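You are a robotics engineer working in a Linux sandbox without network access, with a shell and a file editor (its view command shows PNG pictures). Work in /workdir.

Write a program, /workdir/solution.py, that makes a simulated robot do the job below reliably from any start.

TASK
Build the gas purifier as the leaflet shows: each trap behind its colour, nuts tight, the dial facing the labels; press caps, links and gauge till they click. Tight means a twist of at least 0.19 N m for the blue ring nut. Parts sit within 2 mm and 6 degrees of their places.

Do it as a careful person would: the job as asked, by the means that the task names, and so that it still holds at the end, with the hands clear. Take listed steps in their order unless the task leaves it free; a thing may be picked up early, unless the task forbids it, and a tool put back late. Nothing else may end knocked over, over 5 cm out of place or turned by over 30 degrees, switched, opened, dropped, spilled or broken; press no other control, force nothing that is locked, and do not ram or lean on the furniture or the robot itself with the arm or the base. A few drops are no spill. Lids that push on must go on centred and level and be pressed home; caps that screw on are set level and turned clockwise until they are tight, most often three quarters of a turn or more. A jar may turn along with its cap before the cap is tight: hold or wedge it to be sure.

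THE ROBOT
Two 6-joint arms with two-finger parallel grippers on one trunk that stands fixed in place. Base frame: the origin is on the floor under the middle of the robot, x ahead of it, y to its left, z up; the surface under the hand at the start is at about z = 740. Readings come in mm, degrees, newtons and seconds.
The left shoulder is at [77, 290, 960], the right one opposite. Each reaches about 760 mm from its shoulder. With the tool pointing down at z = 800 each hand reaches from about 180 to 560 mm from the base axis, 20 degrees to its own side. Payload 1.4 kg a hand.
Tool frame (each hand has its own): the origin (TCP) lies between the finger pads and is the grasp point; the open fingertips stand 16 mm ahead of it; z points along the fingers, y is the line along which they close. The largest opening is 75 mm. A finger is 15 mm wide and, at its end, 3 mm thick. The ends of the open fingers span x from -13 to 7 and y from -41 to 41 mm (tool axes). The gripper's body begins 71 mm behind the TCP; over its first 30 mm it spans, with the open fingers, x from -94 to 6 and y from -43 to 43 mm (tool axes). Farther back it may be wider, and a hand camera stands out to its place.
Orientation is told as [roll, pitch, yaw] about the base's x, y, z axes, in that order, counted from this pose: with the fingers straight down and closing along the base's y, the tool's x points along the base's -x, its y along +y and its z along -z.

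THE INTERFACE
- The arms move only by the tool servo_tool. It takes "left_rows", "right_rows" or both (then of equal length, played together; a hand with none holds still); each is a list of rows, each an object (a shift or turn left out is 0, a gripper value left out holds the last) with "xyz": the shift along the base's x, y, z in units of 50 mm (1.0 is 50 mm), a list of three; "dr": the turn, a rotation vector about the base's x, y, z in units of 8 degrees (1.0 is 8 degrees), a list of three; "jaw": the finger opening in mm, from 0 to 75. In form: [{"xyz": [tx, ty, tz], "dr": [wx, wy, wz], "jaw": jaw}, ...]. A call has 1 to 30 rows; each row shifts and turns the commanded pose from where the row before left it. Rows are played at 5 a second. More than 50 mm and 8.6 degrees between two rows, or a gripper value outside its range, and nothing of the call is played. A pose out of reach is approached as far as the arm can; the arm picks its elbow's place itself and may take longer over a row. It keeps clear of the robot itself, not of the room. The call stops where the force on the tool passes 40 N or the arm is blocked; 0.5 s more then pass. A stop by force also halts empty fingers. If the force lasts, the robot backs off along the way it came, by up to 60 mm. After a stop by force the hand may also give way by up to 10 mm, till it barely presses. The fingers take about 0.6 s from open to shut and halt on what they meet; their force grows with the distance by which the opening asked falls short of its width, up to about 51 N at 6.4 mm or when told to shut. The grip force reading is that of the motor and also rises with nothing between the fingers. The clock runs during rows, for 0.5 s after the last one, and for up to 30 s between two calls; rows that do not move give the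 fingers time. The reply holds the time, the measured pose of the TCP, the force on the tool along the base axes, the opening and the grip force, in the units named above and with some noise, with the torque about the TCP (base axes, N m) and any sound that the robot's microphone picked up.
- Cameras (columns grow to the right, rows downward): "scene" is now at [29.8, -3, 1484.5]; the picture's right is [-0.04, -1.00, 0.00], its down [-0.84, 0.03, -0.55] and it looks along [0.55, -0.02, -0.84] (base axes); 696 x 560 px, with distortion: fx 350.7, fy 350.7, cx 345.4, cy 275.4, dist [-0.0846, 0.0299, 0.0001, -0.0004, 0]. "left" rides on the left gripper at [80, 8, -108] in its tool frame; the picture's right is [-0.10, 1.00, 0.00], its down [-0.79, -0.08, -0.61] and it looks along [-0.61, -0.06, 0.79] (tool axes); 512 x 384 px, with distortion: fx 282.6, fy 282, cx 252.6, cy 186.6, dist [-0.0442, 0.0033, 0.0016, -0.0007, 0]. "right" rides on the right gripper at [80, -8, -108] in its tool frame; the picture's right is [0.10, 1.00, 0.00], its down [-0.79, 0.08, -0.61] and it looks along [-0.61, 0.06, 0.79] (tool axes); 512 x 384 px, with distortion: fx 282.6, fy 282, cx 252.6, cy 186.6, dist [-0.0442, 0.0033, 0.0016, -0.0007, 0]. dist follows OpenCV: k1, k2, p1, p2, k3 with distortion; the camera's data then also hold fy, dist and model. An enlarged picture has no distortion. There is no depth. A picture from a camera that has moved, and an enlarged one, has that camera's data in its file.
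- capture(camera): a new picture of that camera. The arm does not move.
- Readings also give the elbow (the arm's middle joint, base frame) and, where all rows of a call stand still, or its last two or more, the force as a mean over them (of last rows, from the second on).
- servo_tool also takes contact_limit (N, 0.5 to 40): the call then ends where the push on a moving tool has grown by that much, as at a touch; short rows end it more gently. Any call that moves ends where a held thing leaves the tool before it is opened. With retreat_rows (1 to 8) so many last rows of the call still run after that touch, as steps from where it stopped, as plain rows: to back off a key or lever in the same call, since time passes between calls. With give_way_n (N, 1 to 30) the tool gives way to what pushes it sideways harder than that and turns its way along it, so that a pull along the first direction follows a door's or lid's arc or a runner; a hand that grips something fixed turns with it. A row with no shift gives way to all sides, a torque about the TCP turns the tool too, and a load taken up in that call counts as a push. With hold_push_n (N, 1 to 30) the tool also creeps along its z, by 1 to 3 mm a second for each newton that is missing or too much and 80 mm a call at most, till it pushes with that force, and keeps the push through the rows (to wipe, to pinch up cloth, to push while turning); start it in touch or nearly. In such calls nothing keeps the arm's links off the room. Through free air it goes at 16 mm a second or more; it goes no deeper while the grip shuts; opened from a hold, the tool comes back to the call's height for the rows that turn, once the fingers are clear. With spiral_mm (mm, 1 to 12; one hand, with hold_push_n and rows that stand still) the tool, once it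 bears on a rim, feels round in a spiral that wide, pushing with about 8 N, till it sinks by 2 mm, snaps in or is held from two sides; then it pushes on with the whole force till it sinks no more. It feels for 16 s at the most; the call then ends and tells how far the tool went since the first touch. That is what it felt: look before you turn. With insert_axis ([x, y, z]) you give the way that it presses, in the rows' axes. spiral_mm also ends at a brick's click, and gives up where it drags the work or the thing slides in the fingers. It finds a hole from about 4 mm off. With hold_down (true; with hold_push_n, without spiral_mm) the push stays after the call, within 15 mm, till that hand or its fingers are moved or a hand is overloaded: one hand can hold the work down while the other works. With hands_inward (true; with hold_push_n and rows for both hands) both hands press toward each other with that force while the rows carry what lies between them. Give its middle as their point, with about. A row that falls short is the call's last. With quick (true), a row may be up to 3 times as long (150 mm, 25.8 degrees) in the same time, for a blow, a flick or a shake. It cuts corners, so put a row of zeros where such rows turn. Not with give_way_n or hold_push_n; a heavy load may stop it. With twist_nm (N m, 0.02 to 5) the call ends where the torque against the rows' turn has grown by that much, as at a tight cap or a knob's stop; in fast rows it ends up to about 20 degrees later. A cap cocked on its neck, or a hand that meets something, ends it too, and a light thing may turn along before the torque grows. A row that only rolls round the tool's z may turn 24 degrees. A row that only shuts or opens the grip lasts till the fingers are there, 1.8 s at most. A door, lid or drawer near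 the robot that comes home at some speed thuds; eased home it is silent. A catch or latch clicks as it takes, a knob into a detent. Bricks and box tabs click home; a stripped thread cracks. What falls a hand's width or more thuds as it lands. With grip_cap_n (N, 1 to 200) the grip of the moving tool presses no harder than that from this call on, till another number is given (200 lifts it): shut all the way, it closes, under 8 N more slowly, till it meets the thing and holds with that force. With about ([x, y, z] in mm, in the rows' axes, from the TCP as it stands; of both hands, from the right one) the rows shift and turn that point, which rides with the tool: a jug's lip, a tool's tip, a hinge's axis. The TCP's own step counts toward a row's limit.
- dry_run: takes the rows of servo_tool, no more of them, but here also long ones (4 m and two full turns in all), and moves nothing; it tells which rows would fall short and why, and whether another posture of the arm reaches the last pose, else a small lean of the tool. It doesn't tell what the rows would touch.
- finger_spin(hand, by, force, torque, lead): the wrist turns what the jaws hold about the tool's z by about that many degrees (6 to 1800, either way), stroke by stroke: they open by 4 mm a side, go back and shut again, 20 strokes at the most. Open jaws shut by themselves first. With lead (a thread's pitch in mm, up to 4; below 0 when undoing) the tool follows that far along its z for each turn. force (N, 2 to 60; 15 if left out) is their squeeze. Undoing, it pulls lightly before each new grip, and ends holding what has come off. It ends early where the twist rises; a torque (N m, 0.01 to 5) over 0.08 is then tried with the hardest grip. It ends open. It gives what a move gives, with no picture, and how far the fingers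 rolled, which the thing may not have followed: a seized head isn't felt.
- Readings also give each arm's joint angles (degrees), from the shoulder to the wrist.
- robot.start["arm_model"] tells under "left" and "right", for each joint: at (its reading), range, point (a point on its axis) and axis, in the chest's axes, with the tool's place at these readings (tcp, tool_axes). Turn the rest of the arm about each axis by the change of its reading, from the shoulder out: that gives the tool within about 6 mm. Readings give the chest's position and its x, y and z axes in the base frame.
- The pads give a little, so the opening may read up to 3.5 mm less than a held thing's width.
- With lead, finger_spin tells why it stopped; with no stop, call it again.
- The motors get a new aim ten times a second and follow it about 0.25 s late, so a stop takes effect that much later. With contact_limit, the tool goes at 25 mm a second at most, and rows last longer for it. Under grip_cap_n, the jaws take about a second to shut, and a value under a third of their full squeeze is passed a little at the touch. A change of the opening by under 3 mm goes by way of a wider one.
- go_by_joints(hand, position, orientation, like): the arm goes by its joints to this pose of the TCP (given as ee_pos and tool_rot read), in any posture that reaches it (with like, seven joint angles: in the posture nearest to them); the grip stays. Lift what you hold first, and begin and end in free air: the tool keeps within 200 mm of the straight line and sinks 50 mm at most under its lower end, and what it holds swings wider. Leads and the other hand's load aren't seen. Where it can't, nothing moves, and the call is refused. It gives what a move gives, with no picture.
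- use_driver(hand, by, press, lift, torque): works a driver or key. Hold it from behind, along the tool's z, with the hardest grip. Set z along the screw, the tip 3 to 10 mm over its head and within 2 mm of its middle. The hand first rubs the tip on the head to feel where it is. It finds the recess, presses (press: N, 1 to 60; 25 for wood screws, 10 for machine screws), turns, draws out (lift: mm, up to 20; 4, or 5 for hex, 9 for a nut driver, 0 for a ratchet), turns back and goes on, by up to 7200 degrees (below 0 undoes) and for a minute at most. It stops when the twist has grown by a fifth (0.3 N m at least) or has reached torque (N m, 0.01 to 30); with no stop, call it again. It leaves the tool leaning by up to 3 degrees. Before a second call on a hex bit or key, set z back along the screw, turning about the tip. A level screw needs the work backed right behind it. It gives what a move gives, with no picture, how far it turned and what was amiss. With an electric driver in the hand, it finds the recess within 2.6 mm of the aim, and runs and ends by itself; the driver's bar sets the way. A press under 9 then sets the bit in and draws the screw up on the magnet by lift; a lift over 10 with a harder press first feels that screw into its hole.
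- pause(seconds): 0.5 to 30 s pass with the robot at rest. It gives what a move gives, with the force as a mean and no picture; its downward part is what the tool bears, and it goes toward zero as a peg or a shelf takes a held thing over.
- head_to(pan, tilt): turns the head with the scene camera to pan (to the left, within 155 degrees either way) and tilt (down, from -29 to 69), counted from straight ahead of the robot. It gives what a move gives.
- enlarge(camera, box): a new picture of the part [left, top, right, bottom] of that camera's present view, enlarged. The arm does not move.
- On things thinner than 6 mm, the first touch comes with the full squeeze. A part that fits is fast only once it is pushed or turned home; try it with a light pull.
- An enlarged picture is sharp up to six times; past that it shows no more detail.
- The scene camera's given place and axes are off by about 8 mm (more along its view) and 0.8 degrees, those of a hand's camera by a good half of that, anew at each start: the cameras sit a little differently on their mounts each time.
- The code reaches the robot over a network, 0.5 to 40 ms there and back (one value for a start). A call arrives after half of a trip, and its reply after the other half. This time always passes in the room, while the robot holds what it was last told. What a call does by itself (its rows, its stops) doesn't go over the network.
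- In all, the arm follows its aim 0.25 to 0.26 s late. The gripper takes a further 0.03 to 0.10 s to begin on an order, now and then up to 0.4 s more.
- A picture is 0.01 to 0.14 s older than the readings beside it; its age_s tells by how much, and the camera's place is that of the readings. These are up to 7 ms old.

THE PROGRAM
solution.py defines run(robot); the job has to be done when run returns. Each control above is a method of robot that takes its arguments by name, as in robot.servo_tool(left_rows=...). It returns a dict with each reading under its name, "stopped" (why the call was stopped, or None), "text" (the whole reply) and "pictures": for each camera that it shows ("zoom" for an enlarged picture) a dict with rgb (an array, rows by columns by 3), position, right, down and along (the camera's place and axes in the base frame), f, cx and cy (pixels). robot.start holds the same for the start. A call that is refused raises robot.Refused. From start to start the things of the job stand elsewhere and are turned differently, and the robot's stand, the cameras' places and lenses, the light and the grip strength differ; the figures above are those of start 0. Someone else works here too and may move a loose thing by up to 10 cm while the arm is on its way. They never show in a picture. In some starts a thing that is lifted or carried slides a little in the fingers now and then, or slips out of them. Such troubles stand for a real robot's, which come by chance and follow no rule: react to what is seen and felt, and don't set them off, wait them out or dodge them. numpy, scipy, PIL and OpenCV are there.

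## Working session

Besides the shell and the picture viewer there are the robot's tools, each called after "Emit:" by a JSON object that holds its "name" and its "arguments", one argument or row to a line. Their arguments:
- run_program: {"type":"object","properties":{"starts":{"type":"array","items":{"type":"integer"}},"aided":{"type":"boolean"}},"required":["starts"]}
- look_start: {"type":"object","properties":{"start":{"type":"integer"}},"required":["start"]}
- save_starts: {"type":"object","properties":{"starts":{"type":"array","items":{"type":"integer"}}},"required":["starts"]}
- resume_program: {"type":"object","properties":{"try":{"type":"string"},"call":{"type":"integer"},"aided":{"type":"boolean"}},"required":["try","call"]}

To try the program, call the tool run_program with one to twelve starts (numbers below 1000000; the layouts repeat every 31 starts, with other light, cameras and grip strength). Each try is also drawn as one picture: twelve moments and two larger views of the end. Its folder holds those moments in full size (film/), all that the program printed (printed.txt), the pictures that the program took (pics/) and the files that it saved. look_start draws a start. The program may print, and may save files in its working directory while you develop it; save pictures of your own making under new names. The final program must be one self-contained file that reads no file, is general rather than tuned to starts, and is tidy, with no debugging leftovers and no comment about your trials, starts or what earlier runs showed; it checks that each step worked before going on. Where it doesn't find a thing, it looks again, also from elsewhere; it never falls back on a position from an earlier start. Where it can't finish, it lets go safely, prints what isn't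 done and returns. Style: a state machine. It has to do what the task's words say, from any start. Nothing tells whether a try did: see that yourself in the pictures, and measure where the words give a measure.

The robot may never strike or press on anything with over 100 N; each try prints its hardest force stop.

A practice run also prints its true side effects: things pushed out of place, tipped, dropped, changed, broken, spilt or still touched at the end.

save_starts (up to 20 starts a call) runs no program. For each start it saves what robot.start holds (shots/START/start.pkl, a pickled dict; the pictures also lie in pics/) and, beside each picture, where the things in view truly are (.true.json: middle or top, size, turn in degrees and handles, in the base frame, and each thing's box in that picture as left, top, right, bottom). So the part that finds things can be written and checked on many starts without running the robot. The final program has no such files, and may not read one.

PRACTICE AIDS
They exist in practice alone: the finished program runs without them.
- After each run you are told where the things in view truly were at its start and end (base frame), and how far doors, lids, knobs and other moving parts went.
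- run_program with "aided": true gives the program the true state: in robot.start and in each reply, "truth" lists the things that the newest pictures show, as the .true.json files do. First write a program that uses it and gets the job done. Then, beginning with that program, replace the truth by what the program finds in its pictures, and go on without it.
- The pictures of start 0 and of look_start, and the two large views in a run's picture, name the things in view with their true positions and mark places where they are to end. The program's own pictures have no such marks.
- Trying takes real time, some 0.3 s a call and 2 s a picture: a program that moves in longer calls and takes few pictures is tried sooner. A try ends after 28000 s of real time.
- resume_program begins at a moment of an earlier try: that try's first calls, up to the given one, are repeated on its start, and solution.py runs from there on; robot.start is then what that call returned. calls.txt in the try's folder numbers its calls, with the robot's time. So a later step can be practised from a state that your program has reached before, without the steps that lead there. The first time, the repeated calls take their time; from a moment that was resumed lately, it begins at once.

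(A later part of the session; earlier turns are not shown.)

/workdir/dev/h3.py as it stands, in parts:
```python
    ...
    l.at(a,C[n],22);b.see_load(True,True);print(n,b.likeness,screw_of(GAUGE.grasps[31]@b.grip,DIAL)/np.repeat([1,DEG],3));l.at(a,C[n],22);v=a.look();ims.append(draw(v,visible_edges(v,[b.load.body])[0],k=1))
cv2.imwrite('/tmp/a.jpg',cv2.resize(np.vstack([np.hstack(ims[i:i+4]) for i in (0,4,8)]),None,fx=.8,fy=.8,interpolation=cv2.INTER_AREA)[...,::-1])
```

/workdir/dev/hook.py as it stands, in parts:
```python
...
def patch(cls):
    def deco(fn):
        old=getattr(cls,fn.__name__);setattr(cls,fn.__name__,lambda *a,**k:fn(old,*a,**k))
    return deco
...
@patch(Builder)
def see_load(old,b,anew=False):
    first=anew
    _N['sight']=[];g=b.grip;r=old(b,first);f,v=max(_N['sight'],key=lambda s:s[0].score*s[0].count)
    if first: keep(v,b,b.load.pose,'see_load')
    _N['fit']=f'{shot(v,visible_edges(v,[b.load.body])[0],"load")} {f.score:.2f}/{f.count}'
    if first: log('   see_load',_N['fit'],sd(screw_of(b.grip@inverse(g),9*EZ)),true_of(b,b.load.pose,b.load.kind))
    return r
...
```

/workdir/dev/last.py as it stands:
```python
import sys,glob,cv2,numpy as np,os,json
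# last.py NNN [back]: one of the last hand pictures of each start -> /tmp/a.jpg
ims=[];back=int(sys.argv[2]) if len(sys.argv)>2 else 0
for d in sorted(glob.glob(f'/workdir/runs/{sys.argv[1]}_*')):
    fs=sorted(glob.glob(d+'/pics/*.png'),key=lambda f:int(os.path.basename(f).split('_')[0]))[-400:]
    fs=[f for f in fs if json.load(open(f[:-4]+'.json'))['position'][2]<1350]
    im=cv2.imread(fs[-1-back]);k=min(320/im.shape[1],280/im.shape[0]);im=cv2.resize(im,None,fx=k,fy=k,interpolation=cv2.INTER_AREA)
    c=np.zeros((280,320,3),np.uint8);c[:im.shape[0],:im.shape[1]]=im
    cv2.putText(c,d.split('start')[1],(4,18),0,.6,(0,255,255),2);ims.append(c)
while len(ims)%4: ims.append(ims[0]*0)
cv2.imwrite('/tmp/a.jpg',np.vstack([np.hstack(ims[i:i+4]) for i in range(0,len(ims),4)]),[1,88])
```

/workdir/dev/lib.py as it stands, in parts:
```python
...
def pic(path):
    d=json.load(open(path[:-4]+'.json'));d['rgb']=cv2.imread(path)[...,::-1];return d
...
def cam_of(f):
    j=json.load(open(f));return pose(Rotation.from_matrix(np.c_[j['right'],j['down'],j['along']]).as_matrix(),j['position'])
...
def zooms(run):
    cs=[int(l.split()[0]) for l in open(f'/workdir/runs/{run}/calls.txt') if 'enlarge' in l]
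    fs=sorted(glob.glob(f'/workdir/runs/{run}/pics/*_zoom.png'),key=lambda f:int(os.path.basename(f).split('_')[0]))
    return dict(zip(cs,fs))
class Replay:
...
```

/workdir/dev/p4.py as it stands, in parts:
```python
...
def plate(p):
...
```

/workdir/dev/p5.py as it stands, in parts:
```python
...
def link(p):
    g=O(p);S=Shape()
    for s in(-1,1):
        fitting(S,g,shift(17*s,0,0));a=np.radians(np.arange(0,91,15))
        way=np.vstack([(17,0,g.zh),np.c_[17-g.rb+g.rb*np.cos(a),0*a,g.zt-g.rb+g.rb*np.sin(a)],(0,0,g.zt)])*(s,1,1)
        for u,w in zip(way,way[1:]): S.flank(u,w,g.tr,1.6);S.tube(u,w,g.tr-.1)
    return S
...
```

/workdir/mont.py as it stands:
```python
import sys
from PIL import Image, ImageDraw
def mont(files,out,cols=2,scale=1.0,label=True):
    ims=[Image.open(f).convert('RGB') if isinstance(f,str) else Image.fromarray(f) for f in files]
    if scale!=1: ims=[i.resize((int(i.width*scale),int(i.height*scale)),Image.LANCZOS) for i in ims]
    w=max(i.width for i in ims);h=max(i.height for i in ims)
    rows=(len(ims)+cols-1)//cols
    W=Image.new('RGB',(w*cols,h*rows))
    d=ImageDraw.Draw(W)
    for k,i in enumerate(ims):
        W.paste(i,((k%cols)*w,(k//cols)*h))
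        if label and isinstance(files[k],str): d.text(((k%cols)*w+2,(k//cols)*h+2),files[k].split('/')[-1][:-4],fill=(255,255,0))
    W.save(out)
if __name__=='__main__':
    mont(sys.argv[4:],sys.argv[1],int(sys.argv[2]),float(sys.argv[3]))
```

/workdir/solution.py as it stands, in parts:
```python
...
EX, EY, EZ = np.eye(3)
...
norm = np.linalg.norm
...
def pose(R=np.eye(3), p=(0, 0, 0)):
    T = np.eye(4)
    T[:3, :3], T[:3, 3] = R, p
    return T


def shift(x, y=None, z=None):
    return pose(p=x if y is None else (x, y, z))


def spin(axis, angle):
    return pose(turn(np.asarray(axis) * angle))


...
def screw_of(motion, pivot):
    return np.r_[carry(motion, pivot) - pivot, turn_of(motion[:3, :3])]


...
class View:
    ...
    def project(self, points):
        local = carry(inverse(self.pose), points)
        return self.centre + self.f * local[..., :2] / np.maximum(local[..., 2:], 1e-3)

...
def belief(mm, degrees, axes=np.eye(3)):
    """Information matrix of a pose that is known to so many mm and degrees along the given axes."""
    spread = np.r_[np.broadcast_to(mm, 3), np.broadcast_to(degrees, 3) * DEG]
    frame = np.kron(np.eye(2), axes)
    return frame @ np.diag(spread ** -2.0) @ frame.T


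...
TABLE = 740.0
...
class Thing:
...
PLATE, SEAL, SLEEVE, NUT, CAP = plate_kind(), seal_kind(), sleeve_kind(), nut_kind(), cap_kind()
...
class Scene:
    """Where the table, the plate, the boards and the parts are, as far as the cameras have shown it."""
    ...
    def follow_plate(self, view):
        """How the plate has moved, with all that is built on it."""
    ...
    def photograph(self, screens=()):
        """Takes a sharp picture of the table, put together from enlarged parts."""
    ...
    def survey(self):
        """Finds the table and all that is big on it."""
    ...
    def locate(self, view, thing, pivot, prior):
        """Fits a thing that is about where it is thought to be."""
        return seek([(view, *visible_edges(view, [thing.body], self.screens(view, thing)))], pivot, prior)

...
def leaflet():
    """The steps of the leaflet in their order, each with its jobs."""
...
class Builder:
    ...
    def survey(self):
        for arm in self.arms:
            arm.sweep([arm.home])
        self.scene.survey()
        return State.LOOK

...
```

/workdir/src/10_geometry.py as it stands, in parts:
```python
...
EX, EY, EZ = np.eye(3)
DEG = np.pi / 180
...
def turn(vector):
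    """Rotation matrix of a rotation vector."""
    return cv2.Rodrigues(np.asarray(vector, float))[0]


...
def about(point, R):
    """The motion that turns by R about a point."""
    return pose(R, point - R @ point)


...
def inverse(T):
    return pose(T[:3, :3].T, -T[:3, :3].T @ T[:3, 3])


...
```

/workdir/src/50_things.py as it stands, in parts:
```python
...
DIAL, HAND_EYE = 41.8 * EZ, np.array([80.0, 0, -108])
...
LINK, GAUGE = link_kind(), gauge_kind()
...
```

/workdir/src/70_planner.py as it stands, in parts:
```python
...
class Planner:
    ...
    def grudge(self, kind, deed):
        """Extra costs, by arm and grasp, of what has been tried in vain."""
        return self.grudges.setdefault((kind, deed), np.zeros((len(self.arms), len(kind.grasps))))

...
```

```bash
cd /workdir; cat > dev/x_roll.py <<'E'
_F={}
STOP=lambda b:b.setbacks>3 or b.link.readings['time']>300
@patch(Builder)
def choose(old,b):
    if not _F:
        _F['x']=1;g=b.planner.grudge(GAUGE,'take');g+=5;g[:,31]=0
    for job in sum(b.steps[:6],[]): job.done,job.turned=True,20
    b.prepared=True
    return old(b)
@patch(Builder)
def calibrate(old,b):
    b.unsure=b.arms[1:];return old(b)
@patch(Builder)
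def grasp(old,b):
    if 'r' not in _F:
        _F['r']=1;m=b.move;T=m.thing.pose;m.tool=T@about(DIAL,turn(24*DEG*EY))@inverse(T)@m.tool;b.planner.grudge(GAUGE,'take')[:]=0
    return old(b)
E
./mk "$(cat dev/x_roll.py)"
```

```text
(no output)
```

Emit:
{"name": "run_program", "arguments": {
  "starts": [269],
  "aided": true
}}

```text
start 269: the program ran to its end; ended at 107 s after 95 calls; force stops 0; side effects: gas gauge is still touched; picture: runs/050_start269/film.png
truly, at the start (base frame, mm): purifier plate middle [501.0, 31.0, 763.0], turned 95.0 degrees; seal disc middle [403.0, 431.0, 757.0], turned -90.0 degrees; orange moisture trap middle [473.0, 183.0, 770.0], turned 48.0 degrees; clear guard sleeve middle [309.0, 447.0, 785.0], turned -71.0 degrees; seal disc middle [403.0, 355.0, 757.0], turned -90.0 degrees; green oxygen trap middle [465.0, 491.0, 785.0], turned 43.0 degrees; seal disc middle [403.0, 279.0, 757.0], turned -90.0 degrees; black hydrocarbon trap middle [483.0, 355.0, 793.0], turned -90.0 degrees; clear guard sleeve middle [626.0, 128.0, 785.0], turned -76.0 degrees; blue ring nut middle [407.0, -179.0, 757.0], turned -90.0 degrees; sleeve cap middle [479.0, -245.0, 754.0], turned -178.0 degrees; blue ring nut middle [407.0, -255.0, 757.0], turned -90.0 degrees; sleeve cap middle [496.0, -406.0, 747.0], turned -79.0 degrees; blue ring nut middle [407.0, -331.0, 757.0], turned -90.0 degrees; sleeve cap middle [645.0, -349.0, 747.0], turned -109.0 degrees; copper link middle [562.0, -409.0, 760.0], turned 157.0 degrees
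truly, at the end (base frame, mm): purifier plate middle [501.0, 31.0, 763.0], turned 95.0 degrees; seal disc middle [403.0, 431.0, 757.0], turned -90.0 degrees; orange moisture trap middle [473.0, 183.0, 770.0], turned 48.0 degrees; clear guard sleeve middle [309.0, 447.0, 785.0], turned -71.0 degrees; seal disc middle [403.0, 355.0, 757.0], turned -90.0 degrees; green oxygen trap middle [465.0, 491.0, 785.0], turned 43.0 degrees; clear guard sleeve middle [563.0, 355.0, 793.0], turned -90.0 degrees; seal disc middle [403.0, 279.0, 757.0], turned -90.0 degrees; black hydrocarbon trap middle [483.0, 355.0, 793.0], turned -90.0 degrees; clear guard sleeve middle [626.0, 128.0, 785.0], turned -76.0 degrees; blue ring nut middle [407.0, -179.0, 757.0], turned -90.0 degrees; sleeve cap middle [479.0, -245.0, 754.0], turned -178.0 degrees; blue ring nut middle [407.0, -255.0, 757.0], turned -90.0 degrees; sleeve cap middle [496.0, -406.0, 747.0], turned -79.0 degrees; blue ring nut middle [407.0, -331.0, 757.0], turned -90.0 degrees; sleeve cap middle [645.0, -349.0, 747.0], turned -109.0 degrees
Setback (press): the gauge does not click
```

```bash
cd /workdir; sed -n '/^MOVE/,$p' runs/050_start269/log.txt | grep -v absorb | cut -c1-170
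```

```text
MOVE gauge right cost3.3 g31 [ 433. -425.  771.] p15>15 seat [542. -77. 762.] 
APPROACH c40 t58
   reconsider [ 432.9 -425.4  770.9]/0(0.43) [ 433.  -425.4  770.9]/0(0.47) #10
   #11 approach 0.69/138 [-0.1  0.2  0.9][-0.   0.1 -0. ]
GRASP c47 t63
   gap 20.50
CARRY c51 t73
   see_load #12 0.70/83 [-1.5  0.4  0.5][ 1.  -0.4  0.7] 
INSERT c55 t77
   miss [-3.1  1.2 11. ][-0.6  0.3  0.4] #13 0.67/84 fix0.82/448 F [ 0.5  0.7 -0.2] 
   miss [-3.3 -4.  -0.2][-0.7  1.1  0. ] #14 0.67/83 fix0.82/431 F [1.4 0.4 4.2] 
   miss [-1.  -2.3  0. ][-0.8  1.3 -0. ] #15 0.67/84 fix0.80/426 F [ 0.2 -0.5  3.8] 
PRESS c64 t86
SETBACK PRESS the gauge does not click gap20.5
RECOVER c84 t100
LOOK c86 t104
   #26 best 0.76/1315 [ 0.  0. -0.][ 0. -0.  0.]
   plate 0.76   #27
CRASH Traceback (most recent call last):
  File "solution.py", line 2840, in run
    else: Builder(robot).run()
          ~~~~~~~~~~~~~~~~~~^^
  File "solution.py", line 2155, in run
    state = getattr(self, state.name.lower())()
  File "solution.py", line 2823, in new
    r=old(b);m=b.move
  File "solution.py", line 2349, in look
    self.see_load(anew=True, in_the_open=True)
    ~~~~~~~~~~~~~^^^^^^^^^^^^^^^^^^^^^^^^^^^^^
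  File "solution.py", line 2745, in <lambda>
    old=getattr(cls,fn.__name__);setattr(cls,fn.__name__,lambda *a,**k:fn(old,*a,**k))
                                                                       ~~^^^^^^^^^^^^
TypeError: see_load() got an unexpected keyword argument 'in_the_open'

END cpu 31.34 MB 200
```

```bash
cd /workdir; sed -i 's/^def see_load(old,b,anew=False):/def see_load(old,b,anew=False,**k):/; s/r=old(b,first);/r=old(b,first,**k);/' dev/hook.py; ./mk "$(cat dev/x_roll.py)"
```

```text
(no output)
```

Emit:
{"name": "run_program", "arguments": {
  "starts": [269],
  "aided": true
}}

```text
start 269: the program ran to its end; ended at 192 s after 161 calls; force stops 0; side effects: none; picture: runs/051_start269/film.png
truly, at the start (base frame, mm): purifier plate middle [501.0, 31.0, 763.0], turned 95.0 degrees; seal disc middle [403.0, 431.0, 757.0], turned -90.0 degrees; orange moisture trap middle [473.0, 183.0, 770.0], turned 48.0 degrees; clear guard sleeve middle [309.0, 447.0, 785.0], turned -71.0 degrees; seal disc middle [403.0, 355.0, 757.0], turned -90.0 degrees; green oxygen trap middle [465.0, 491.0, 785.0], turned 43.0 degrees; seal disc middle [403.0, 279.0, 757.0], turned -90.0 degrees; black hydrocarbon trap middle [483.0, 355.0, 793.0], turned -90.0 degrees; clear guard sleeve middle [626.0, 128.0, 785.0], turned -76.0 degrees; blue ring nut middle [407.0, -179.0, 757.0], turned -90.0 degrees; sleeve cap middle [479.0, -245.0, 754.0], turned -178.0 degrees; blue ring nut middle [407.0, -255.0, 757.0], turned -90.0 degrees; sleeve cap middle [496.0, -406.0, 747.0], turned -79.0 degrees; blue ring nut middle [407.0, -331.0, 757.0], turned -90.0 degrees; sleeve cap middle [645.0, -349.0, 747.0], turned -109.0 degrees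; copper link middle [562.0, -409.0, 760.0], turned 157.0 degrees
truly, at the end (base frame, mm): purifier plate middle [501.0, 31.0, 763.0], turned 95.0 degrees; seal disc middle [403.0, 431.0, 757.0], turned -90.0 degrees; orange moisture trap middle [473.0, 183.0, 770.0], turned 48.0 degrees; clear guard sleeve middle [309.0, 447.0, 785.0], turned -71.0 degrees; seal disc middle [403.0, 355.0, 757.0], turned -90.0 degrees; green oxygen trap middle [465.0, 491.0, 785.0], turned 43.0 degrees; clear guard sleeve middle [563.0, 355.0, 793.0], turned -90.0 degrees; seal disc middle [403.0, 279.0, 757.0], turned -90.0 degrees; black hydrocarbon trap middle [483.0, 355.0, 793.0], turned -90.0 degrees; clear guard sleeve middle [626.0, 128.0, 785.0], turned -76.0 degrees; blue ring nut middle [407.0, -179.0, 757.0], turned -90.0 degrees; sleeve cap middle [479.0, -245.0, 754.0], turned -178.0 degrees; blue ring nut middle [407.0, -255.0, 757.0], turned -90.0 degrees; sleeve cap middle [496.0, -406.0, 747.0], turned -79.0 degrees; blue ring nut middle [407.0, -331.0, 757.0], turned -90.0 degrees; sleeve cap middle [645.0, -349.0, 747.0], turned -109.0 degrees
Setback (press): the gauge does not click
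The purifier is built.
```

```bash
cd /workdir; sed -n '/^PRESS/,$p' runs/051_start269/log.txt | grep -v absorb | cut -c1-170; python3 dev/last.py 047
```

```text
PRESS c64 t98
SETBACK PRESS the gauge does not click gap20.3
RECOVER c84 t112
LOOK c86 t116
   #26 best 0.77/1315 [ 0.  0. -0.][ 0.  0. -0.]
   plate 0.77   #27
   see_load #28 0.65/96 [-3.  -0.1 -1.1][-0.2 23.3  0.5] 
CHOOSE c96 t118
MOVE gauge right cost5.3 g33 [ 434. -426.  901.] p9>8 table [360.  -0. 740.] 
CARRY c96 t118
   see_load #29 0.62/101 [-0.2  0.1  0.3][-0.2  0.2 -0.5] 
SET_DOWN c100 t131
   miss [-3.6  0.3  5.7][-0.2  0.3  0.2] #30 0.60/100 fix0.58/1128 F [-0.5  0.2  0.9] 
   miss [ 1.  -2.1  1.3][-0.2  0.1 -0.3] #31 0.59/109 fix0.58/1053 F [ 0.9 -0.7  2.5] 
   miss [1.3 0.6 1.3][-0.2  0.1 -0.2] #32 0.59/100 fix0.59/1061 F [0.  1.  2.3] 
   miss [-0.6 -1.5  1.4][-0.3  0.1  0.1] #33 0.60/101 fix0.59/1052 F [0.1 0.7 0.4] 
LOOK c115 t145
   #34 best 0.77/1315 [-0. -0. -0.][ 0. -0.  0.]
   plate 0.77   #35
CHOOSE c124 t150
MOVE gauge right cost1.8 g172 [361.  -2. 771.] p16>16 seat [542. -77. 762.] 
APPROACH c124 t150
   reconsider [361.1  -2.1 770.9]/0(0.54) [361.   -2.1 771. ]/0(0.58) #37
   #38 approach 0.75/193 [ 0.2 -0.4  0.5][0.  0.1 0.1]
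GRASP c131 t160
   gap 38.50
CARRY c135 t169
   see_load #39 0.69/177 [-0.3  0.2  0.1][-0.1 -0.3  0. ] 
INSERT c139 t175
   miss [-0.3 -0.  11.1][-0.   0.3 -0. ] #40 0.68/171 fix0.76/733 F [-0.4  0.1 -0.2] 
  ! heard: snap
   miss [-0.3  0.7  0.8][ 0.5 -0.1  0.1] #41 0.65/160 fix0.77/650 F [0.4 1.1 5.6] 
RELEASE c145 t182
CHECK c149 t186
   #43 check 0.77/172 [-0.3 -0.   1. ][-0.3 -0.2  0. ]
LOOK c152 t187
   #44 best 0.75/1426 [ 0.  0. -0.][-0. -0.  0.]
   plate 0.75   #45
CHOOSE c161 t191
FINISH c161 t191
END cpu 56.38 MB 209
python3.13: can't open file '/workdir/dev/last.py': [Errno 2] No such file or directory
```

```bash
cd /workdir; ./mk final; cp solution.py dev/final_052.py; python3 -c "import solution; print('ok')"; awk 'length>120' solution.py | wc -l; grep -n "open('\|pickle\|truth" solution.py | head
```

```text
ok
0
```

Emit:
{"name": "run_program", "arguments": {
  "starts": [279,282,285,289,292,295,299,300,302,305]
}}

```text
start 279: the program ran to its end; ended at 1882 s after 1717 calls; force stops 0; side effects: none; picture: runs/052_start279/film.png
truly, at the start (base frame, mm): purifier plate middle [530.0, -13.0, 763.0], turned -90.0 degrees; seal disc middle [453.0, 381.0, 757.0], turned -90.0 degrees; orange moisture trap middle [533.0, 229.0, 793.0], turned -90.0 degrees; clear guard sleeve middle [547.0, 471.0, 785.0], turned -13.0 degrees; seal disc middle [453.0, 305.0, 757.0], turned -90.0 degrees; green oxygen trap middle [533.0, 381.0, 793.0], turned -90.0 degrees; clear guard sleeve middle [354.0, 370.0, 785.0], turned 8.0 degrees; seal disc middle [453.0, 229.0, 757.0], turned -90.0 degrees; black hydrocarbon trap middle [533.0, 305.0, 793.0], turned -90.0 degrees; clear guard sleeve middle [359.0, 59.0, 785.0], turned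 18.0 degrees; blue ring nut middle [457.0, -229.0, 757.0], turned -90.0 degrees; sleeve cap middle [349.0, -22.0, 747.0], turned -5.0 degrees; blue ring nut middle [457.0, -305.0, 757.0], turned -90.0 degrees; blue ring nut middle [457.0, -381.0, 757.0], turned -90.0 degrees; sleeve cap middle [417.0, -458.0, 747.0], turned -105.0 degrees; copper link middle [693.0, -7.0, 760.0], turned -56.0 degrees
truly, at the end (base frame, mm): purifier plate middle [528.0, -14.0, 763.0], turned -91.0 degrees; seal disc middle [554.0, -98.0, 770.0], turned -179.0 degrees; orange moisture trap middle [555.0, 70.0, 818.0], turned -109.0 degrees; clear guard sleeve middle [554.0, -14.0, 823.0], turned -61.0 degrees; green oxygen trap middle [554.0, -14.0, 818.0], turned -130.0 degrees; clear guard sleeve middle [554.0, 70.0, 823.0], turned -35.0 degrees; seal disc middle [555.0, 70.0, 770.0], turned -106.0 degrees; black hydrocarbon trap middle [553.0, -98.0, 818.0], turned -152.0 degrees; clear guard sleeve middle [553.0, -99.0, 823.0], turned -10.0 degrees; blue ring nut middle [553.0, -98.0, 776.0], turned -112.0 degrees; sleeve cap middle [554.0, -14.0, 866.0], turned -25.0 degrees; blue ring nut middle [554.0, -14.0, 776.0], turned -142.0 degrees; sleeve cap middle [554.0, 70.0, 866.0], turned -160.0 degrees; blue ring nut middle [555.0, 70.0, 776.0], turned 16.0 degrees; sleeve cap middle [553.0, -99.0, 866.0], turned -55.0 degrees; copper link middle [498.0, -56.0, 783.0], turned -91.0 degrees
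Setback (carry): the seal sits badly in the fingers
Setback (carry): stopped in row 4 (right hand): the held thing left the tool; the commanded pose is now the measured one
Setback (carry): the right arm is held back
Setback (carry): stopped in row 10 (left hand): the held thing left the tool; the commanded pose is now the measured one
The purifier is built.

start 282: the program ran to its end; ended at 2247 s after 1809 calls; force stops 0; side effects: none; picture: runs/052_start282/film.png
truly, at the start (base frame, mm): purifier plate middle [553.0, 70.0, 763.0], turned 3.0 degrees; seal disc middle [453.0, 481.0, 757.0], turned -90.0 degrees; orange moisture trap middle [533.0, 329.0, 793.0], turned -90.0 degrees; clear guard sleeve middle [525.0, 255.0, 785.0], turned -173.0 degrees; seal disc middle [453.0, 405.0, 757.0], turned -90.0 degrees; green oxygen trap middle [533.0, 481.0, 793.0], turned -90.0 degrees; clear guard sleeve middle [362.0, 373.0, 785.0], turned -158.0 degrees; seal disc middle [453.0, 329.0, 757.0], turned -90.0 degrees; black hydrocarbon trap middle [529.0, 387.0, 793.0], turned 127.0 degrees; clear guard sleeve middle [465.0, 261.0, 785.0], turned -88.0 degrees; blue ring nut middle [457.0, -129.0, 757.0], turned -90.0 degrees; sleeve cap middle [343.0, 71.0, 747.0], turned 105.0 degrees; blue ring nut middle [457.0, -205.0, 757.0], turned -90.0 degrees; sleeve cap middle [701.0, -294.0, 747.0], turned -36.0 degrees; blue ring nut middle [457.0, -281.0, 757.0], turned -90.0 degrees; sleeve cap middle [533.0, -58.0, 747.0], turned -45.0 degrees
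truly, at the end (base frame, mm): purifier plate middle [507.0, 99.0, 763.0], turned 6.0 degrees; seal disc middle [589.0, 133.0, 770.0], turned -123.0 degrees; orange moisture trap middle [420.0, 116.0, 818.0], turned -83.0 degrees; clear guard sleeve middle [504.0, 125.0, 823.0], turned 172.0 degrees; seal disc middle [505.0, 124.0, 770.0], turned 145.0 degrees; green oxygen trap middle [504.0, 124.0, 818.0], turned -63.0 degrees; clear guard sleeve middle [588.0, 133.0, 823.0], turned 178.0 degrees; black hydrocarbon trap middle [588.0, 133.0, 818.0], turned 54.0 degrees; clear guard sleeve middle [420.0, 116.0, 823.0], turned -100.0 degrees; blue ring nut middle [588.0, 133.0, 776.0], turned -57.0 degrees; sleeve cap middle [588.0, 133.0, 866.0], turned 122.0 degrees; blue ring nut middle [421.0, 116.0, 776.0], turned -55.0 degrees; sleeve cap middle [420.0, 116.0, 866.0], turned 1.0 degrees; blue ring nut middle [505.0, 124.0, 776.0], turned 14.0 degrees; sleeve cap middle [504.0, 125.0, 866.0], turned -29.0 degrees; copper link middle [552.0, 73.0, 783.0], turned 6.0 degrees
Setback (carry): the seal sits badly in the fingers
Setback (tighten): the fingers missed the nut
The purifier is built.

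start 285: the program ran to its end; ended at 1804 s after 1626 calls; force stops 0; side effects: none; picture: runs/052_start285/film.png
truly, at the start (base frame, mm): purifier plate middle [510.0, 100.0, 763.0], turned -90.0 degrees; seal disc middle [403.0, 481.0, 757.0], turned -90.0 degrees; orange moisture trap middle [483.0, 329.0, 793.0], turned -90.0 degrees; clear guard sleeve middle [318.0, 519.0, 785.0], turned 130.0 degrees; seal disc middle [403.0, 405.0, 757.0], turned -90.0 degrees; green oxygen trap middle [455.0, 586.0, 756.0], turned 21.0 degrees; clear guard sleeve middle [389.0, 563.0, 785.0], turned -163.0 degrees; seal disc middle [403.0, 329.0, 757.0], turned -90.0 degrees; black hydrocarbon trap middle [483.0, 405.0, 793.0], turned -90.0 degrees; clear guard sleeve middle [371.0, 215.0, 785.0], turned 54.0 degrees; blue ring nut middle [407.0, -129.0, 757.0], turned -90.0 degrees; sleeve cap middle [313.0, 91.0, 747.0], turned -1.0 degrees; blue ring nut middle [407.0, -205.0, 757.0], turned -90.0 degrees; sleeve cap middle [643.0, -212.0, 747.0], turned 179.0 degrees; blue ring nut middle [407.0, -281.0, 757.0], turned -90.0 degrees; sleeve cap middle [446.0, -355.0, 747.0], turned 155.0 degrees
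truly, at the end (base frame, mm): purifier plate middle [509.0, 100.0, 763.0], turned -90.0 degrees; seal disc middle [536.0, 184.0, 770.0], turned -111.0 degrees; orange moisture trap middle [535.0, 184.0, 818.0], turned -110.0 degrees; clear guard sleeve middle [535.0, 183.0, 823.0], turned 83.0 degrees; seal disc middle [535.0, 100.0, 770.0], turned 99.0 degrees; green oxygen trap middle [534.0, 100.0, 818.0], turned 178.0 degrees; clear guard sleeve middle [534.0, 100.0, 823.0], turned 142.0 degrees; black hydrocarbon trap middle [534.0, 16.0, 818.0], turned -129.0 degrees; clear guard sleeve middle [534.0, 16.0, 823.0], turned 27.0 degrees; blue ring nut middle [536.0, 184.0, 776.0], turned -30.0 degrees; sleeve cap middle [535.0, 183.0, 866.0], turned -22.0 degrees; blue ring nut middle [535.0, 100.0, 776.0], turned -50.0 degrees; sleeve cap middle [534.0, 16.0, 866.0], turned -161.0 degrees; blue ring nut middle [534.0, 16.0, 776.0], turned -61.0 degrees; sleeve cap middle [534.0, 100.0, 866.0], turned -125.0 degrees; copper link middle [479.0, 58.0, 783.0], turned -90.0 degrees
Setback (carry): the seal sits badly in the fingers
Setback (press): the link does not click
The purifier is built.

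start 289: the program ran to its end; ended at 1781 s after 1569 calls; force stops 0; side effects: none; picture: runs/052_start289/film.png
truly, at the start (base frame, mm): purifier plate middle [490.0, -59.0, 763.0], turned 90.0 degrees; seal disc middle [403.0, 331.0, 757.0], turned -90.0 degrees; orange moisture trap middle [483.0, 179.0, 793.0], turned -90.0 degrees; clear guard sleeve middle [341.0, 412.0, 785.0], turned 12.0 degrees; seal disc middle [403.0, 255.0, 757.0], turned -90.0 degrees; green oxygen trap middle [484.0, 409.0, 785.0], turned -118.0 degrees; clear guard sleeve middle [563.0, 255.0, 793.0], turned -90.0 degrees; seal disc middle [403.0, 179.0, 757.0], turned -90.0 degrees; black hydrocarbon trap middle [483.0, 255.0, 793.0], turned -90.0 degrees; clear guard sleeve middle [621.0, -27.0, 785.0], turned -157.0 degrees; blue ring nut middle [387.0, -281.0, 757.0], turned -99.0 degrees; sleeve cap middle [355.0, 22.0, 747.0], turned -79.0 degrees; blue ring nut middle [407.0, -355.0, 757.0], turned -90.0 degrees; sleeve cap middle [318.0, -108.0, 747.0], turned 141.0 degrees; blue ring nut middle [407.0, -431.0, 757.0], turned -90.0 degrees; sleeve cap middle [605.0, -196.0, 747.0], turned 140.0 degrees
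truly, at the end (base frame, mm): purifier plate middle [468.0, -39.0, 763.0], turned 88.0 degrees; seal disc middle [445.0, 46.0, 770.0], turned -123.0 degrees; orange moisture trap middle [438.0, -122.0, 818.0], turned -123.0 degrees; clear guard sleeve middle [441.0, -39.0, 823.0], turned -51.0 degrees; seal disc middle [439.0, -122.0, 770.0], turned -132.0 degrees; green oxygen trap middle [441.0, -38.0, 818.0], turned -171.0 degrees; clear guard sleeve middle [445.0, 46.0, 823.0], turned -114.0 degrees; seal disc middle [442.0, -38.0, 770.0], turned 66.0 degrees; black hydrocarbon trap middle [445.0, 46.0, 818.0], turned -94.0 degrees; clear guard sleeve middle [438.0, -122.0, 823.0], turned -163.0 degrees; blue ring nut middle [445.0, 46.0, 776.0], turned -23.0 degrees; sleeve cap middle [438.0, -122.0, 866.0], turned -112.0 degrees; blue ring nut middle [442.0, -38.0, 776.0], turned 17.0 degrees; sleeve cap middle [441.0, -39.0, 866.0], turned 137.0 degrees; blue ring nut middle [438.0, -122.0, 776.0], turned -83.0 degrees; sleeve cap middle [445.0, 46.0, 866.0], turned -173.0 degrees
The purifier is built.

start 292: the program ran to its end; ended at 1939 s after 1710 calls; force stops 0; side effects: none; picture: runs/052_start292/film.png
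truly, at the start (base frame, mm): purifier plate middle [560.0, -100.0, 763.0], turned -90.0 degrees; seal disc middle [453.0, 281.0, 757.0], turned -90.0 degrees; orange moisture trap middle [517.0, 139.0, 793.0], turned 80.0 degrees; clear guard sleeve middle [453.0, 361.0, 785.0], turned -58.0 degrees; seal disc middle [453.0, 205.0, 757.0], turned -90.0 degrees; green oxygen trap middle [530.0, 315.0, 793.0], turned 3.0 degrees; clear guard sleeve middle [613.0, 205.0, 793.0], turned -90.0 degrees; seal disc middle [453.0, 129.0, 757.0], turned -90.0 degrees; black hydrocarbon trap middle [526.0, 227.0, 793.0], turned -2.0 degrees; clear guard sleeve middle [393.0, 5.0, 785.0], turned 65.0 degrees; blue ring nut middle [431.0, -262.0, 753.0], turned 56.0 degrees; sleeve cap middle [635.0, -476.0, 751.0], turned -84.0 degrees; blue ring nut middle [436.0, -400.0, 757.0], turned -96.0 degrees; sleeve cap middle [551.0, -433.0, 755.0], turned -9.0 degrees; blue ring nut middle [427.0, -476.0, 757.0], turned -96.0 degrees; sleeve cap middle [516.0, -310.0, 755.0], turned -176.0 degrees
truly, at the end (base frame, mm): purifier plate middle [556.0, -101.0, 763.0], turned -92.0 degrees; orange moisture trap middle [584.0, -18.0, 818.0], turned 69.0 degrees; clear guard sleeve middle [578.0, -186.0, 823.0], turned -154.0 degrees; seal disc middle [582.0, -102.0, 770.0], turned -28.0 degrees; green oxygen trap middle [581.0, -102.0, 818.0], turned -19.0 degrees; clear guard sleeve middle [581.0, -102.0, 823.0], turned -163.0 degrees; seal disc middle [579.0, -185.0, 770.0], turned -126.0 degrees; black hydrocarbon trap middle [579.0, -186.0, 818.0], turned -54.0 degrees; clear guard sleeve middle [584.0, -19.0, 823.0], turned 151.0 degrees; blue ring nut middle [579.0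, -186.0, 776.0], turned 6.0 degrees; sleeve cap middle [578.0, -186.0, 866.0], turned -44.0 degrees; blue ring nut middle [582.0, -102.0, 776.0], turned -89.0 degrees; sleeve cap middle [581.0, -102.0, 866.0], turned 20.0 degrees; blue ring nut middle [584.0, -18.0, 776.0], turned 2.0 degrees; sleeve cap middle [584.0, -19.0, 866.0], turned -116.0 degrees; copper link middle [527.0, -58.0, 783.0], turned 88.0 degrees
Setback (grasp): stopped in row 4 (right hand): the held thing left the tool; the commanded pose is now the measured one
Setback (grasp): stopped in row 2 (right hand): the held thing left the tool; the commanded pose is now the measured one
Setback (carry): stopped in row 11 (right hand): the held thing left the tool; the commanded pose is now the measured one
The purifier is built.

start 295: the program ran to its end; ended at 2362 s after 1975 calls; force stops 0; side effects: none; picture: runs/052_start295/film.png
truly, at the start (base frame, mm): purifier plate middle [544.0, 30.0, 763.0], turned -87.0 degrees; seal disc middle [453.0, 431.0, 757.0], turned -90.0 degrees; orange moisture trap middle [511.0, 184.0, 772.0], turned 172.0 degrees; clear guard sleeve middle [359.0, 405.0, 785.0], turned 25.0 degrees; seal disc middle [453.0, 355.0, 757.0], turned -90.0 degrees; green oxygen trap middle [533.0, 431.0, 793.0], turned -90.0 degrees; clear guard sleeve middle [351.0, 226.0, 785.0], turned -33.0 degrees; seal disc middle [453.0, 279.0, 757.0], turned -90.0 degrees; black hydrocarbon trap middle [533.0, 355.0, 793.0], turned -90.0 degrees; clear guard sleeve middle [376.0, 151.0, 785.0], turned -129.0 degrees; blue ring nut middle [457.0, -179.0, 757.0], turned -90.0 degrees; sleeve cap middle [407.0, 78.0, 747.0], turned -24.0 degrees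; blue ring nut middle [457.0, -255.0, 757.0], turned -90.0 degrees; sleeve cap middle [676.0, -367.0, 747.0], turned -56.0 degrees; blue ring nut middle [457.0, -331.0, 757.0], turned -90.0 degrees; sleeve cap middle [576.0, -417.0, 747.0], turned -65.0 degrees
truly, at the end (base frame, mm): purifier plate middle [544.0, 30.0, 763.0], turned -87.0 degrees; seal disc middle [566.0, 114.0, 770.0], turned -97.0 degrees; orange moisture trap middle [565.0, 114.0, 818.0], turned -133.0 degrees; clear guard sleeve middle [569.0, 30.0, 823.0], turned -15.0 degrees; seal disc middle [569.0, 31.0, 770.0], turned -133.0 degrees; green oxygen trap middle [569.0, 30.0, 818.0], turned -128.0 degrees; clear guard sleeve middle [565.0, 115.0, 823.0], turned -30.0 degrees; seal disc middle [574.0, -53.0, 770.0], turned -143.0 degrees; black hydrocarbon trap middle [573.0, -53.0, 818.0], turned -137.0 degrees; clear guard sleeve middle [573.0, -53.0, 823.0], turned -167.0 degrees; blue ring nut middle [574.0, -53.0, 776.0], turned -116.0 degrees; sleeve cap middle [573.0, -53.0, 866.0], turned -52.0 degrees; blue ring nut middle [566.0, 115.0, 776.0], turned -25.0 degrees; sleeve cap middle [569.0, 30.0, 866.0], turned -13.0 degrees; blue ring nut middle [570.0, 31.0, 776.0], turned -37.0 degrees; sleeve cap middle [565.0, 115.0, 866.0], turned 118.0 degrees
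Setback (carry): stopped in row 7 (left hand): the held thing left the tool; the commanded pose is now the measured one
Setback (grasp): the fingers missed the link
The purifier is built.

start 299: the program ran to its end; ended at 1850 s after 1666 calls; force stops 0; side effects: none; picture: runs/052_start299/film.png
truly, at the start (base frame, mm): purifier plate middle [524.0, -59.0, 763.0], turned -88.0 degrees; seal disc middle [403.0, 331.0, 757.0], turned -90.0 degrees; orange moisture trap middle [483.0, 160.0, 793.0], turned -21.0 degrees; clear guard sleeve middle [299.0, 294.0, 785.0], turned -31.0 degrees; seal disc middle [403.0, 255.0, 757.0], turned -90.0 degrees; green oxygen trap middle [483.0, 331.0, 793.0], turned -90.0 degrees; clear guard sleeve middle [311.0, 71.0, 785.0], turned 156.0 degrees; seal disc middle [403.0, 179.0, 757.0], turned -90.0 degrees; black hydrocarbon trap middle [483.0, 255.0, 793.0], turned -90.0 degrees; clear guard sleeve middle [402.0, -67.0, 785.0], turned -50.0 degrees; blue ring nut middle [407.0, -279.0, 757.0], turned -90.0 degrees; sleeve cap middle [446.0, -529.0, 747.0], turned -49.0 degrees; blue ring nut middle [407.0, -355.0, 757.0], turned -90.0 degrees; sleeve cap middle [483.0, -457.0, 755.0], turned -79.0 degrees; blue ring nut middle [407.0, -431.0, 757.0], turned -90.0 degrees; copper link middle [346.0, -501.0, 760.0], turned -158.0 degrees
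truly, at the end (base frame, mm): purifier plate middle [523.0, -59.0, 763.0], turned -89.0 degrees; seal disc middle [547.0, 25.0, 770.0], turned -107.0 degrees; orange moisture trap middle [546.0, 25.0, 818.0], turned -30.0 degrees; clear guard sleeve middle [546.0, 26.0, 823.0], turned 9.0 degrees; seal disc middle [548.0, -59.0, 770.0], turned -162.0 degrees; green oxygen trap middle [549.0, -59.0, 818.0], turned -149.0 degrees; clear guard sleeve middle [548.0, -59.0, 823.0], turned 127.0 degrees; seal disc middle [551.0, -142.0, 770.0], turned -147.0 degrees; black hydrocarbon trap middle [551.0, -143.0, 818.0], turned -148.0 degrees; clear guard sleeve middle [551.0, -143.0, 823.0], turned -66.0 degrees; blue ring nut middle [551.0, -142.0, 776.0], turned -133.0 degrees; sleeve cap middle [551.0, -143.0, 866.0], turned 1.0 degrees; blue ring nut middle [549.0, -58.0, 776.0], turned 11.0 degrees; sleeve cap middle [548.0, -59.0, 866.0], turned -18.0 degrees; blue ring nut middle [547.0, 25.0, 776.0], turned -89.0 degrees; sleeve cap middle [546.0, 26.0, 866.0], turned -175.0 degrees
Setback (carry): the seal sits badly in the fingers
Setback (carry): the seal sits badly in the fingers
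The purifier is built.

start 300: the program ran to its end; ended at 2071 s after 1802 calls; force stops 0; side effects: none; picture: runs/052_start300/film.png
truly, at the start (base frame, mm): purifier plate middle [501.0, 31.0, 763.0], turned 95.0 degrees; seal disc middle [403.0, 431.0, 757.0], turned -90.0 degrees; orange moisture trap middle [473.0, 183.0, 770.0], turned 48.0 degrees; clear guard sleeve middle [309.0, 447.0, 785.0], turned -71.0 degrees; seal disc middle [403.0, 355.0, 757.0], turned -90.0 degrees; green oxygen trap middle [465.0, 491.0, 785.0], turned 43.0 degrees; clear guard sleeve middle [563.0, 355.0, 793.0], turned -90.0 degrees; seal disc middle [403.0, 279.0, 757.0], turned -90.0 degrees; black hydrocarbon trap middle [483.0, 355.0, 793.0], turned -90.0 degrees; clear guard sleeve middle [626.0, 128.0, 785.0], turned -76.0 degrees; blue ring nut middle [407.0, -179.0, 757.0], turned -90.0 degrees; sleeve cap middle [479.0, -245.0, 754.0], turned -178.0 degrees; blue ring nut middle [407.0, -255.0, 757.0], turned -90.0 degrees; sleeve cap middle [496.0, -406.0, 747.0], turned -79.0 degrees; blue ring nut middle [407.0, -331.0, 757.0], turned -90.0 degrees; sleeve cap middle [645.0, -349.0, 747.0], turned -109.0 degrees
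truly, at the end (base frame, mm): purifier plate middle [437.0, 34.0, 763.0], turned 98.0 degrees; seal disc middle [423.0, -53.0, 770.0], turned -152.0 degrees; orange moisture trap middle [423.0, -53.0, 818.0], turned -61.0 degrees; clear guard sleeve middle [411.0, 30.0, 823.0], turned -144.0 degrees; seal disc middle [400.0, 114.0, 770.0], turned 129.0 degrees; green oxygen trap middle [411.0, 30.0, 818.0], turned -59.0 degrees; clear guard sleeve middle [423.0, -53.0, 823.0], turned -144.0 degrees; seal disc middle [411.0, 30.0, 770.0], turned -121.0 degrees; black hydrocarbon trap middle [400.0, 113.0, 818.0], turned -132.0 degrees; clear guard sleeve middle [400.0, 113.0, 823.0], turned -106.0 degrees; blue ring nut middle [423.0, -53.0, 776.0], turned -99.0 degrees; sleeve cap middle [423.0, -53.0, 866.0], turned -151.0 degrees; blue ring nut middle [412.0, 30.0, 776.0], turned -55.0 degrees; sleeve cap middle [411.0, 30.0, 866.0], turned 18.0 degrees; blue ring nut middle [400.0, 113.0, 776.0], turned -33.0 degrees; sleeve cap middle [400.0, 113.0, 866.0], turned -51.0 degrees
Setback (carry): stopped in row 1 (right hand): the held thing left the tool; the commanded pose is now the measured one
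Setback (carry): the seal sits badly in the fingers
Setback (carry): stopped in row 3 (right hand): the held thing left the tool; the commanded pose is now the measured one
The purifier is built.

start 302: the program ran to its end; ended at 1827 s after 1663 calls; force stops 0; side effects: none; picture: runs/052_start302/film.png
truly, at the start (base frame, mm): purifier plate middle [560.0, -50.0, 763.0], turned -90.0 degrees; seal disc middle [453.0, 331.0, 757.0], turned -90.0 degrees; orange moisture trap middle [515.0, 178.0, 793.0], turned -74.0 degrees; clear guard sleeve middle [343.0, 338.0, 759.0], turned 95.0 degrees; seal disc middle [453.0, 255.0, 757.0], turned -90.0 degrees; green oxygen trap middle [513.0, 412.0, 785.0], turned 65.0 degrees; clear guard sleeve middle [688.0, 19.0, 785.0], turned 122.0 degrees; seal disc middle [453.0, 179.0, 757.0], turned -90.0 degrees; black hydrocarbon trap middle [533.0, 309.0, 793.0], turned 127.0 degrees; clear guard sleeve middle [415.0, 15.0, 785.0], turned 137.0 degrees; blue ring nut middle [457.0, -279.0, 757.0], turned -90.0 degrees; sleeve cap middle [487.0, -515.0, 747.0], turned -156.0 degrees; blue ring nut middle [457.0, -355.0, 757.0], turned -90.0 degrees; blue ring nut middle [457.0, -431.0, 757.0], turned -90.0 degrees; sleeve cap middle [425.0, -59.0, 747.0], turned -62.0 degrees; copper link middle [684.0, -89.0, 760.0], turned -89.0 degrees
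truly, at the end (base frame, mm): purifier plate middle [559.0, -50.0, 763.0], turned -90.0 degrees; seal disc middle [585.0, -134.0, 770.0], turned -55.0 degrees; orange moisture trap middle [585.0, 34.0, 818.0], turned -94.0 degrees; clear guard sleeve middle [584.0, -135.0, 823.0], turned -128.0 degrees; seal disc middle [585.0, -50.0, 770.0], turned 117.0 degrees; green oxygen trap middle [585.0, -51.0, 818.0], turned -6.0 degrees; clear guard sleeve middle [585.0, 34.0, 823.0], turned 146.0 degrees; seal disc middle [585.0, 34.0, 770.0], turned -104.0 degrees; black hydrocarbon trap middle [584.0, -135.0, 818.0], turned 65.0 degrees; clear guard sleeve middle [584.0, -51.0, 823.0], turned 128.0 degrees; blue ring nut middle [585.0, -50.0, 776.0], turned -50.0 degrees; sleeve cap middle [584.0, -51.0, 866.0], turned -118.0 degrees; blue ring nut middle [584.0, -134.0, 776.0], turned -62.0 degrees; sleeve cap middle [584.0, -135.0, 866.0], turned 143.0 degrees; blue ring nut middle [586.0, 34.0, 776.0], turned 10.0 degrees; sleeve cap middle [585.0, 34.0, 866.0], turned -52.0 degrees
Setback (grasp): stopped in row 4 (left hand): the held thing left the tool; the commanded pose is now the measured one
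The purifier is built.

start 305: the program ran to its end; ended at 2095 s after 1821 calls; force stops 0; side effects: none; picture: runs/052_start305/film.png
truly, at the start (base frame, mm): purifier plate middle [570.0, 39.0, 763.0], turned -90.0 degrees; seal disc middle [453.0, 431.0, 757.0], turned -90.0 degrees; orange moisture trap middle [533.0, 279.0, 793.0], turned -90.0 degrees; clear guard sleeve middle [613.0, 431.0, 793.0], turned -90.0 degrees; seal disc middle [453.0, 355.0, 757.0], turned -90.0 degrees; green oxygen trap middle [545.0, 443.0, 793.0], turned 75.0 degrees; clear guard sleeve middle [340.0, 374.0, 759.0], turned 79.0 degrees; seal disc middle [453.0, 279.0, 757.0], turned -90.0 degrees; black hydrocarbon trap middle [533.0, 355.0, 793.0], turned -90.0 degrees; clear guard sleeve middle [613.0, 279.0, 793.0], turned -90.0 degrees; blue ring nut middle [457.0, -179.0, 757.0], turned -90.0 degrees; sleeve cap middle [493.0, -426.0, 747.0], turned -103.0 degrees; blue ring nut middle [457.0, -255.0, 757.0], turned -90.0 degrees; sleeve cap middle [374.0, -90.0, 747.0], turned 116.0 degrees; blue ring nut middle [457.0, -331.0, 757.0], turned -90.0 degrees; sleeve cap middle [580.0, -425.0, 747.0], turned 17.0 degrees
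truly, at the end (base frame, mm): purifier plate middle [568.0, 39.0, 763.0], turned -90.0 degrees; seal disc middle [595.0, 122.0, 770.0], turned -126.0 degrees; orange moisture trap middle [594.0, 122.0, 818.0], turned -111.0 degrees; clear guard sleeve middle [594.0, 123.0, 823.0], turned -124.0 degrees; seal disc middle [594.0, 39.0, 770.0], turned -135.0 degrees; green oxygen trap middle [594.0, 38.0, 818.0], turned 33.0 degrees; clear guard sleeve middle [593.0, -46.0, 823.0], turned 6.0 degrees; seal disc middle [593.0, -46.0, 770.0], turned -145.0 degrees; black hydrocarbon trap middle [593.0, -46.0, 818.0], turned -151.0 degrees; clear guard sleeve middle [593.0, 38.0, 823.0], turned -123.0 degrees; blue ring nut middle [594.0, 123.0, 776.0], turned -60.0 degrees; sleeve cap middle [593.0, -46.0, 866.0], turned -65.0 degrees; blue ring nut middle [594.0, 39.0, 776.0], turned -52.0 degrees; sleeve cap middle [594.0, 123.0, 866.0], turned 145.0 degrees; blue ring nut middle [593.0, -45.0, 776.0], turned -71.0 degrees; sleeve cap middle [593.0, 38.0, 866.0], turned 56.0 degrees
Setback (carry): the seal sits badly in the fingers
Setback (grasp): stopped in row 4 (right hand): the held thing left the tool; the commanded pose is now the measured one
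Setback (carry): stopped in row 3 (right hand): the held thing left the tool; the commanded pose is now the measured one
Setback (press): stopped in row 4 (right hand): the arm was blocked (hand on something outside); the commanded pose is now the measured one
The purifier is built.
```

```bash
cd /workdir; cd dev; cat > v1.py <<'E'
from lib import *
P={279:(528,-14,-91),282:(507,99,6),285:(509,100,-90),289:(468,-39,88),292:(556,-101,-92),295:(544,30,-87),299:(523,-59,-89),300:(437,34,98),302:(559,-50,-90),305:(568,39,-90)}
def one(s):
    run=f'052_start{s}';z=zooms(run);cs=sorted(z);head=lambda c:cam_of(z[c][:-4]+'.json')[2,3]>1400
    sc=Scene(Replay(run,5));sc.link.call=lambda *a,**k:None;sc.survey()
    hand=max(c for c in cs[-30:] if not head(c));first=min(c for c in cs if c>hand)
    sc.link.c=first-1;v=sc.photograph();x,y,a=P[s];sc.plate.pose=shift(x,y,TABLE)@spin(EZ,a*DEG);st=leaflet()
    sc.fitted=[Thing(j.kind,sc.plate.pose@shift(0,0,-4.5*(j.kind is NUT))@j.seat) for j in sum(st,[])];m=sc.follow_plate(v)
    for t in [sc.plate,*sc.fitted]: t.pose=m@t.pose
    out=f'{s}:'
    for t in sc.fitted[-3:]:
        f=sc.locate(v,t,t.middle,belief((2,2,.01),(2,2,6)));d=screw_of(f.motion,t.middle);out+=f'  {t.kind.name} {f.score:.2f}/{f.count} {norm(d[:3]):.1f}mm {norm(d[3:])/DEG:.1f}deg'
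    c=v.project(sc.plate.middle+35*EZ).astype(int);im=cv2.getRectSubPix(v.rgb,(520,390),(float(c[0]),float(c[1])));cv2.putText(im,str(s),(5,22),0,.8,(255,255,0),2)
    h=cv2.resize(np.ascontiguousarray(pic(z[hand])['rgb']),(320,240),interpolation=cv2.INTER_AREA);cv2.putText(h,str(s),(5,22),0,.7,(255,255,0),2)
    return out,cv2.resize(im,(440,330),interpolation=cv2.INTER_AREA),h
import multiprocessing as mp
with mp.Pool(2) as p: R=p.map(one,list(P))
print('\n'.join(r[0] for r in R));ims=[r[1] for r in R]+[R[0][1]*0]*2
cv2.imwrite('/tmp/a.jpg',np.vstack([np.hstack(ims[i:i+4]) for i in (0,4,8)])[...,::-1],[1,92])
ims=[r[2] for r in R];cv2.imwrite('/tmp/b.jpg',np.vstack([np.hstack(ims[i:i+5]) for i in (0,5)])[...,::-1],[1,92])
E
time timeout 400 python3 v1.py
```

```text
279:  link 0.54/182 0.2mm 1.6deg  link 0.54/180 0.1mm 1.4deg  gauge 0.64/222 1.1mm 1.6deg
282:  link 0.47/163 0.1mm 1.7deg  link 0.44/160 0.2mm 1.5deg  gauge 0.60/230 1.0mm 0.5deg
285:  link 0.59/177 0.1mm 1.0deg  link 0.57/180 0.2mm 1.2deg  gauge 0.62/222 1.1mm 1.1deg
289:  link 0.46/136 0.2mm 1.9deg  link 0.44/168 0.2mm 1.1deg  gauge 0.67/91 0.3mm 1.0deg
292:  link 0.52/182 0.3mm 1.6deg  link 0.55/180 0.1mm 1.1deg  gauge 0.67/223 0.8mm 1.2deg
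295:  link 0.56/180 0.2mm 2.2deg  link 0.53/182 0.1mm 1.6deg  gauge 0.65/224 0.9mm 1.2deg
299:  link 0.49/184 0.3mm 1.3deg  link 0.51/180 0.2mm 2.3deg  gauge 0.67/222 1.0mm 1.1deg
300:  link 0.54/143 0.3mm 1.2deg  link 0.53/165 0.2mm 0.8deg  gauge 0.72/97 0.2mm 0.3deg
302:  link 0.52/184 0.1mm 0.7deg  link 0.52/180 0.2mm 1.7deg  gauge 0.69/222 0.9mm 1.1deg
305:  link 0.60/180 0.1mm 1.6deg  link 0.55/183 0.1mm 0.9deg  gauge 0.63/223 1.0mm 1.5deg
real	0m37.500s
user	1m0.062s
sys	0m1.039s
```

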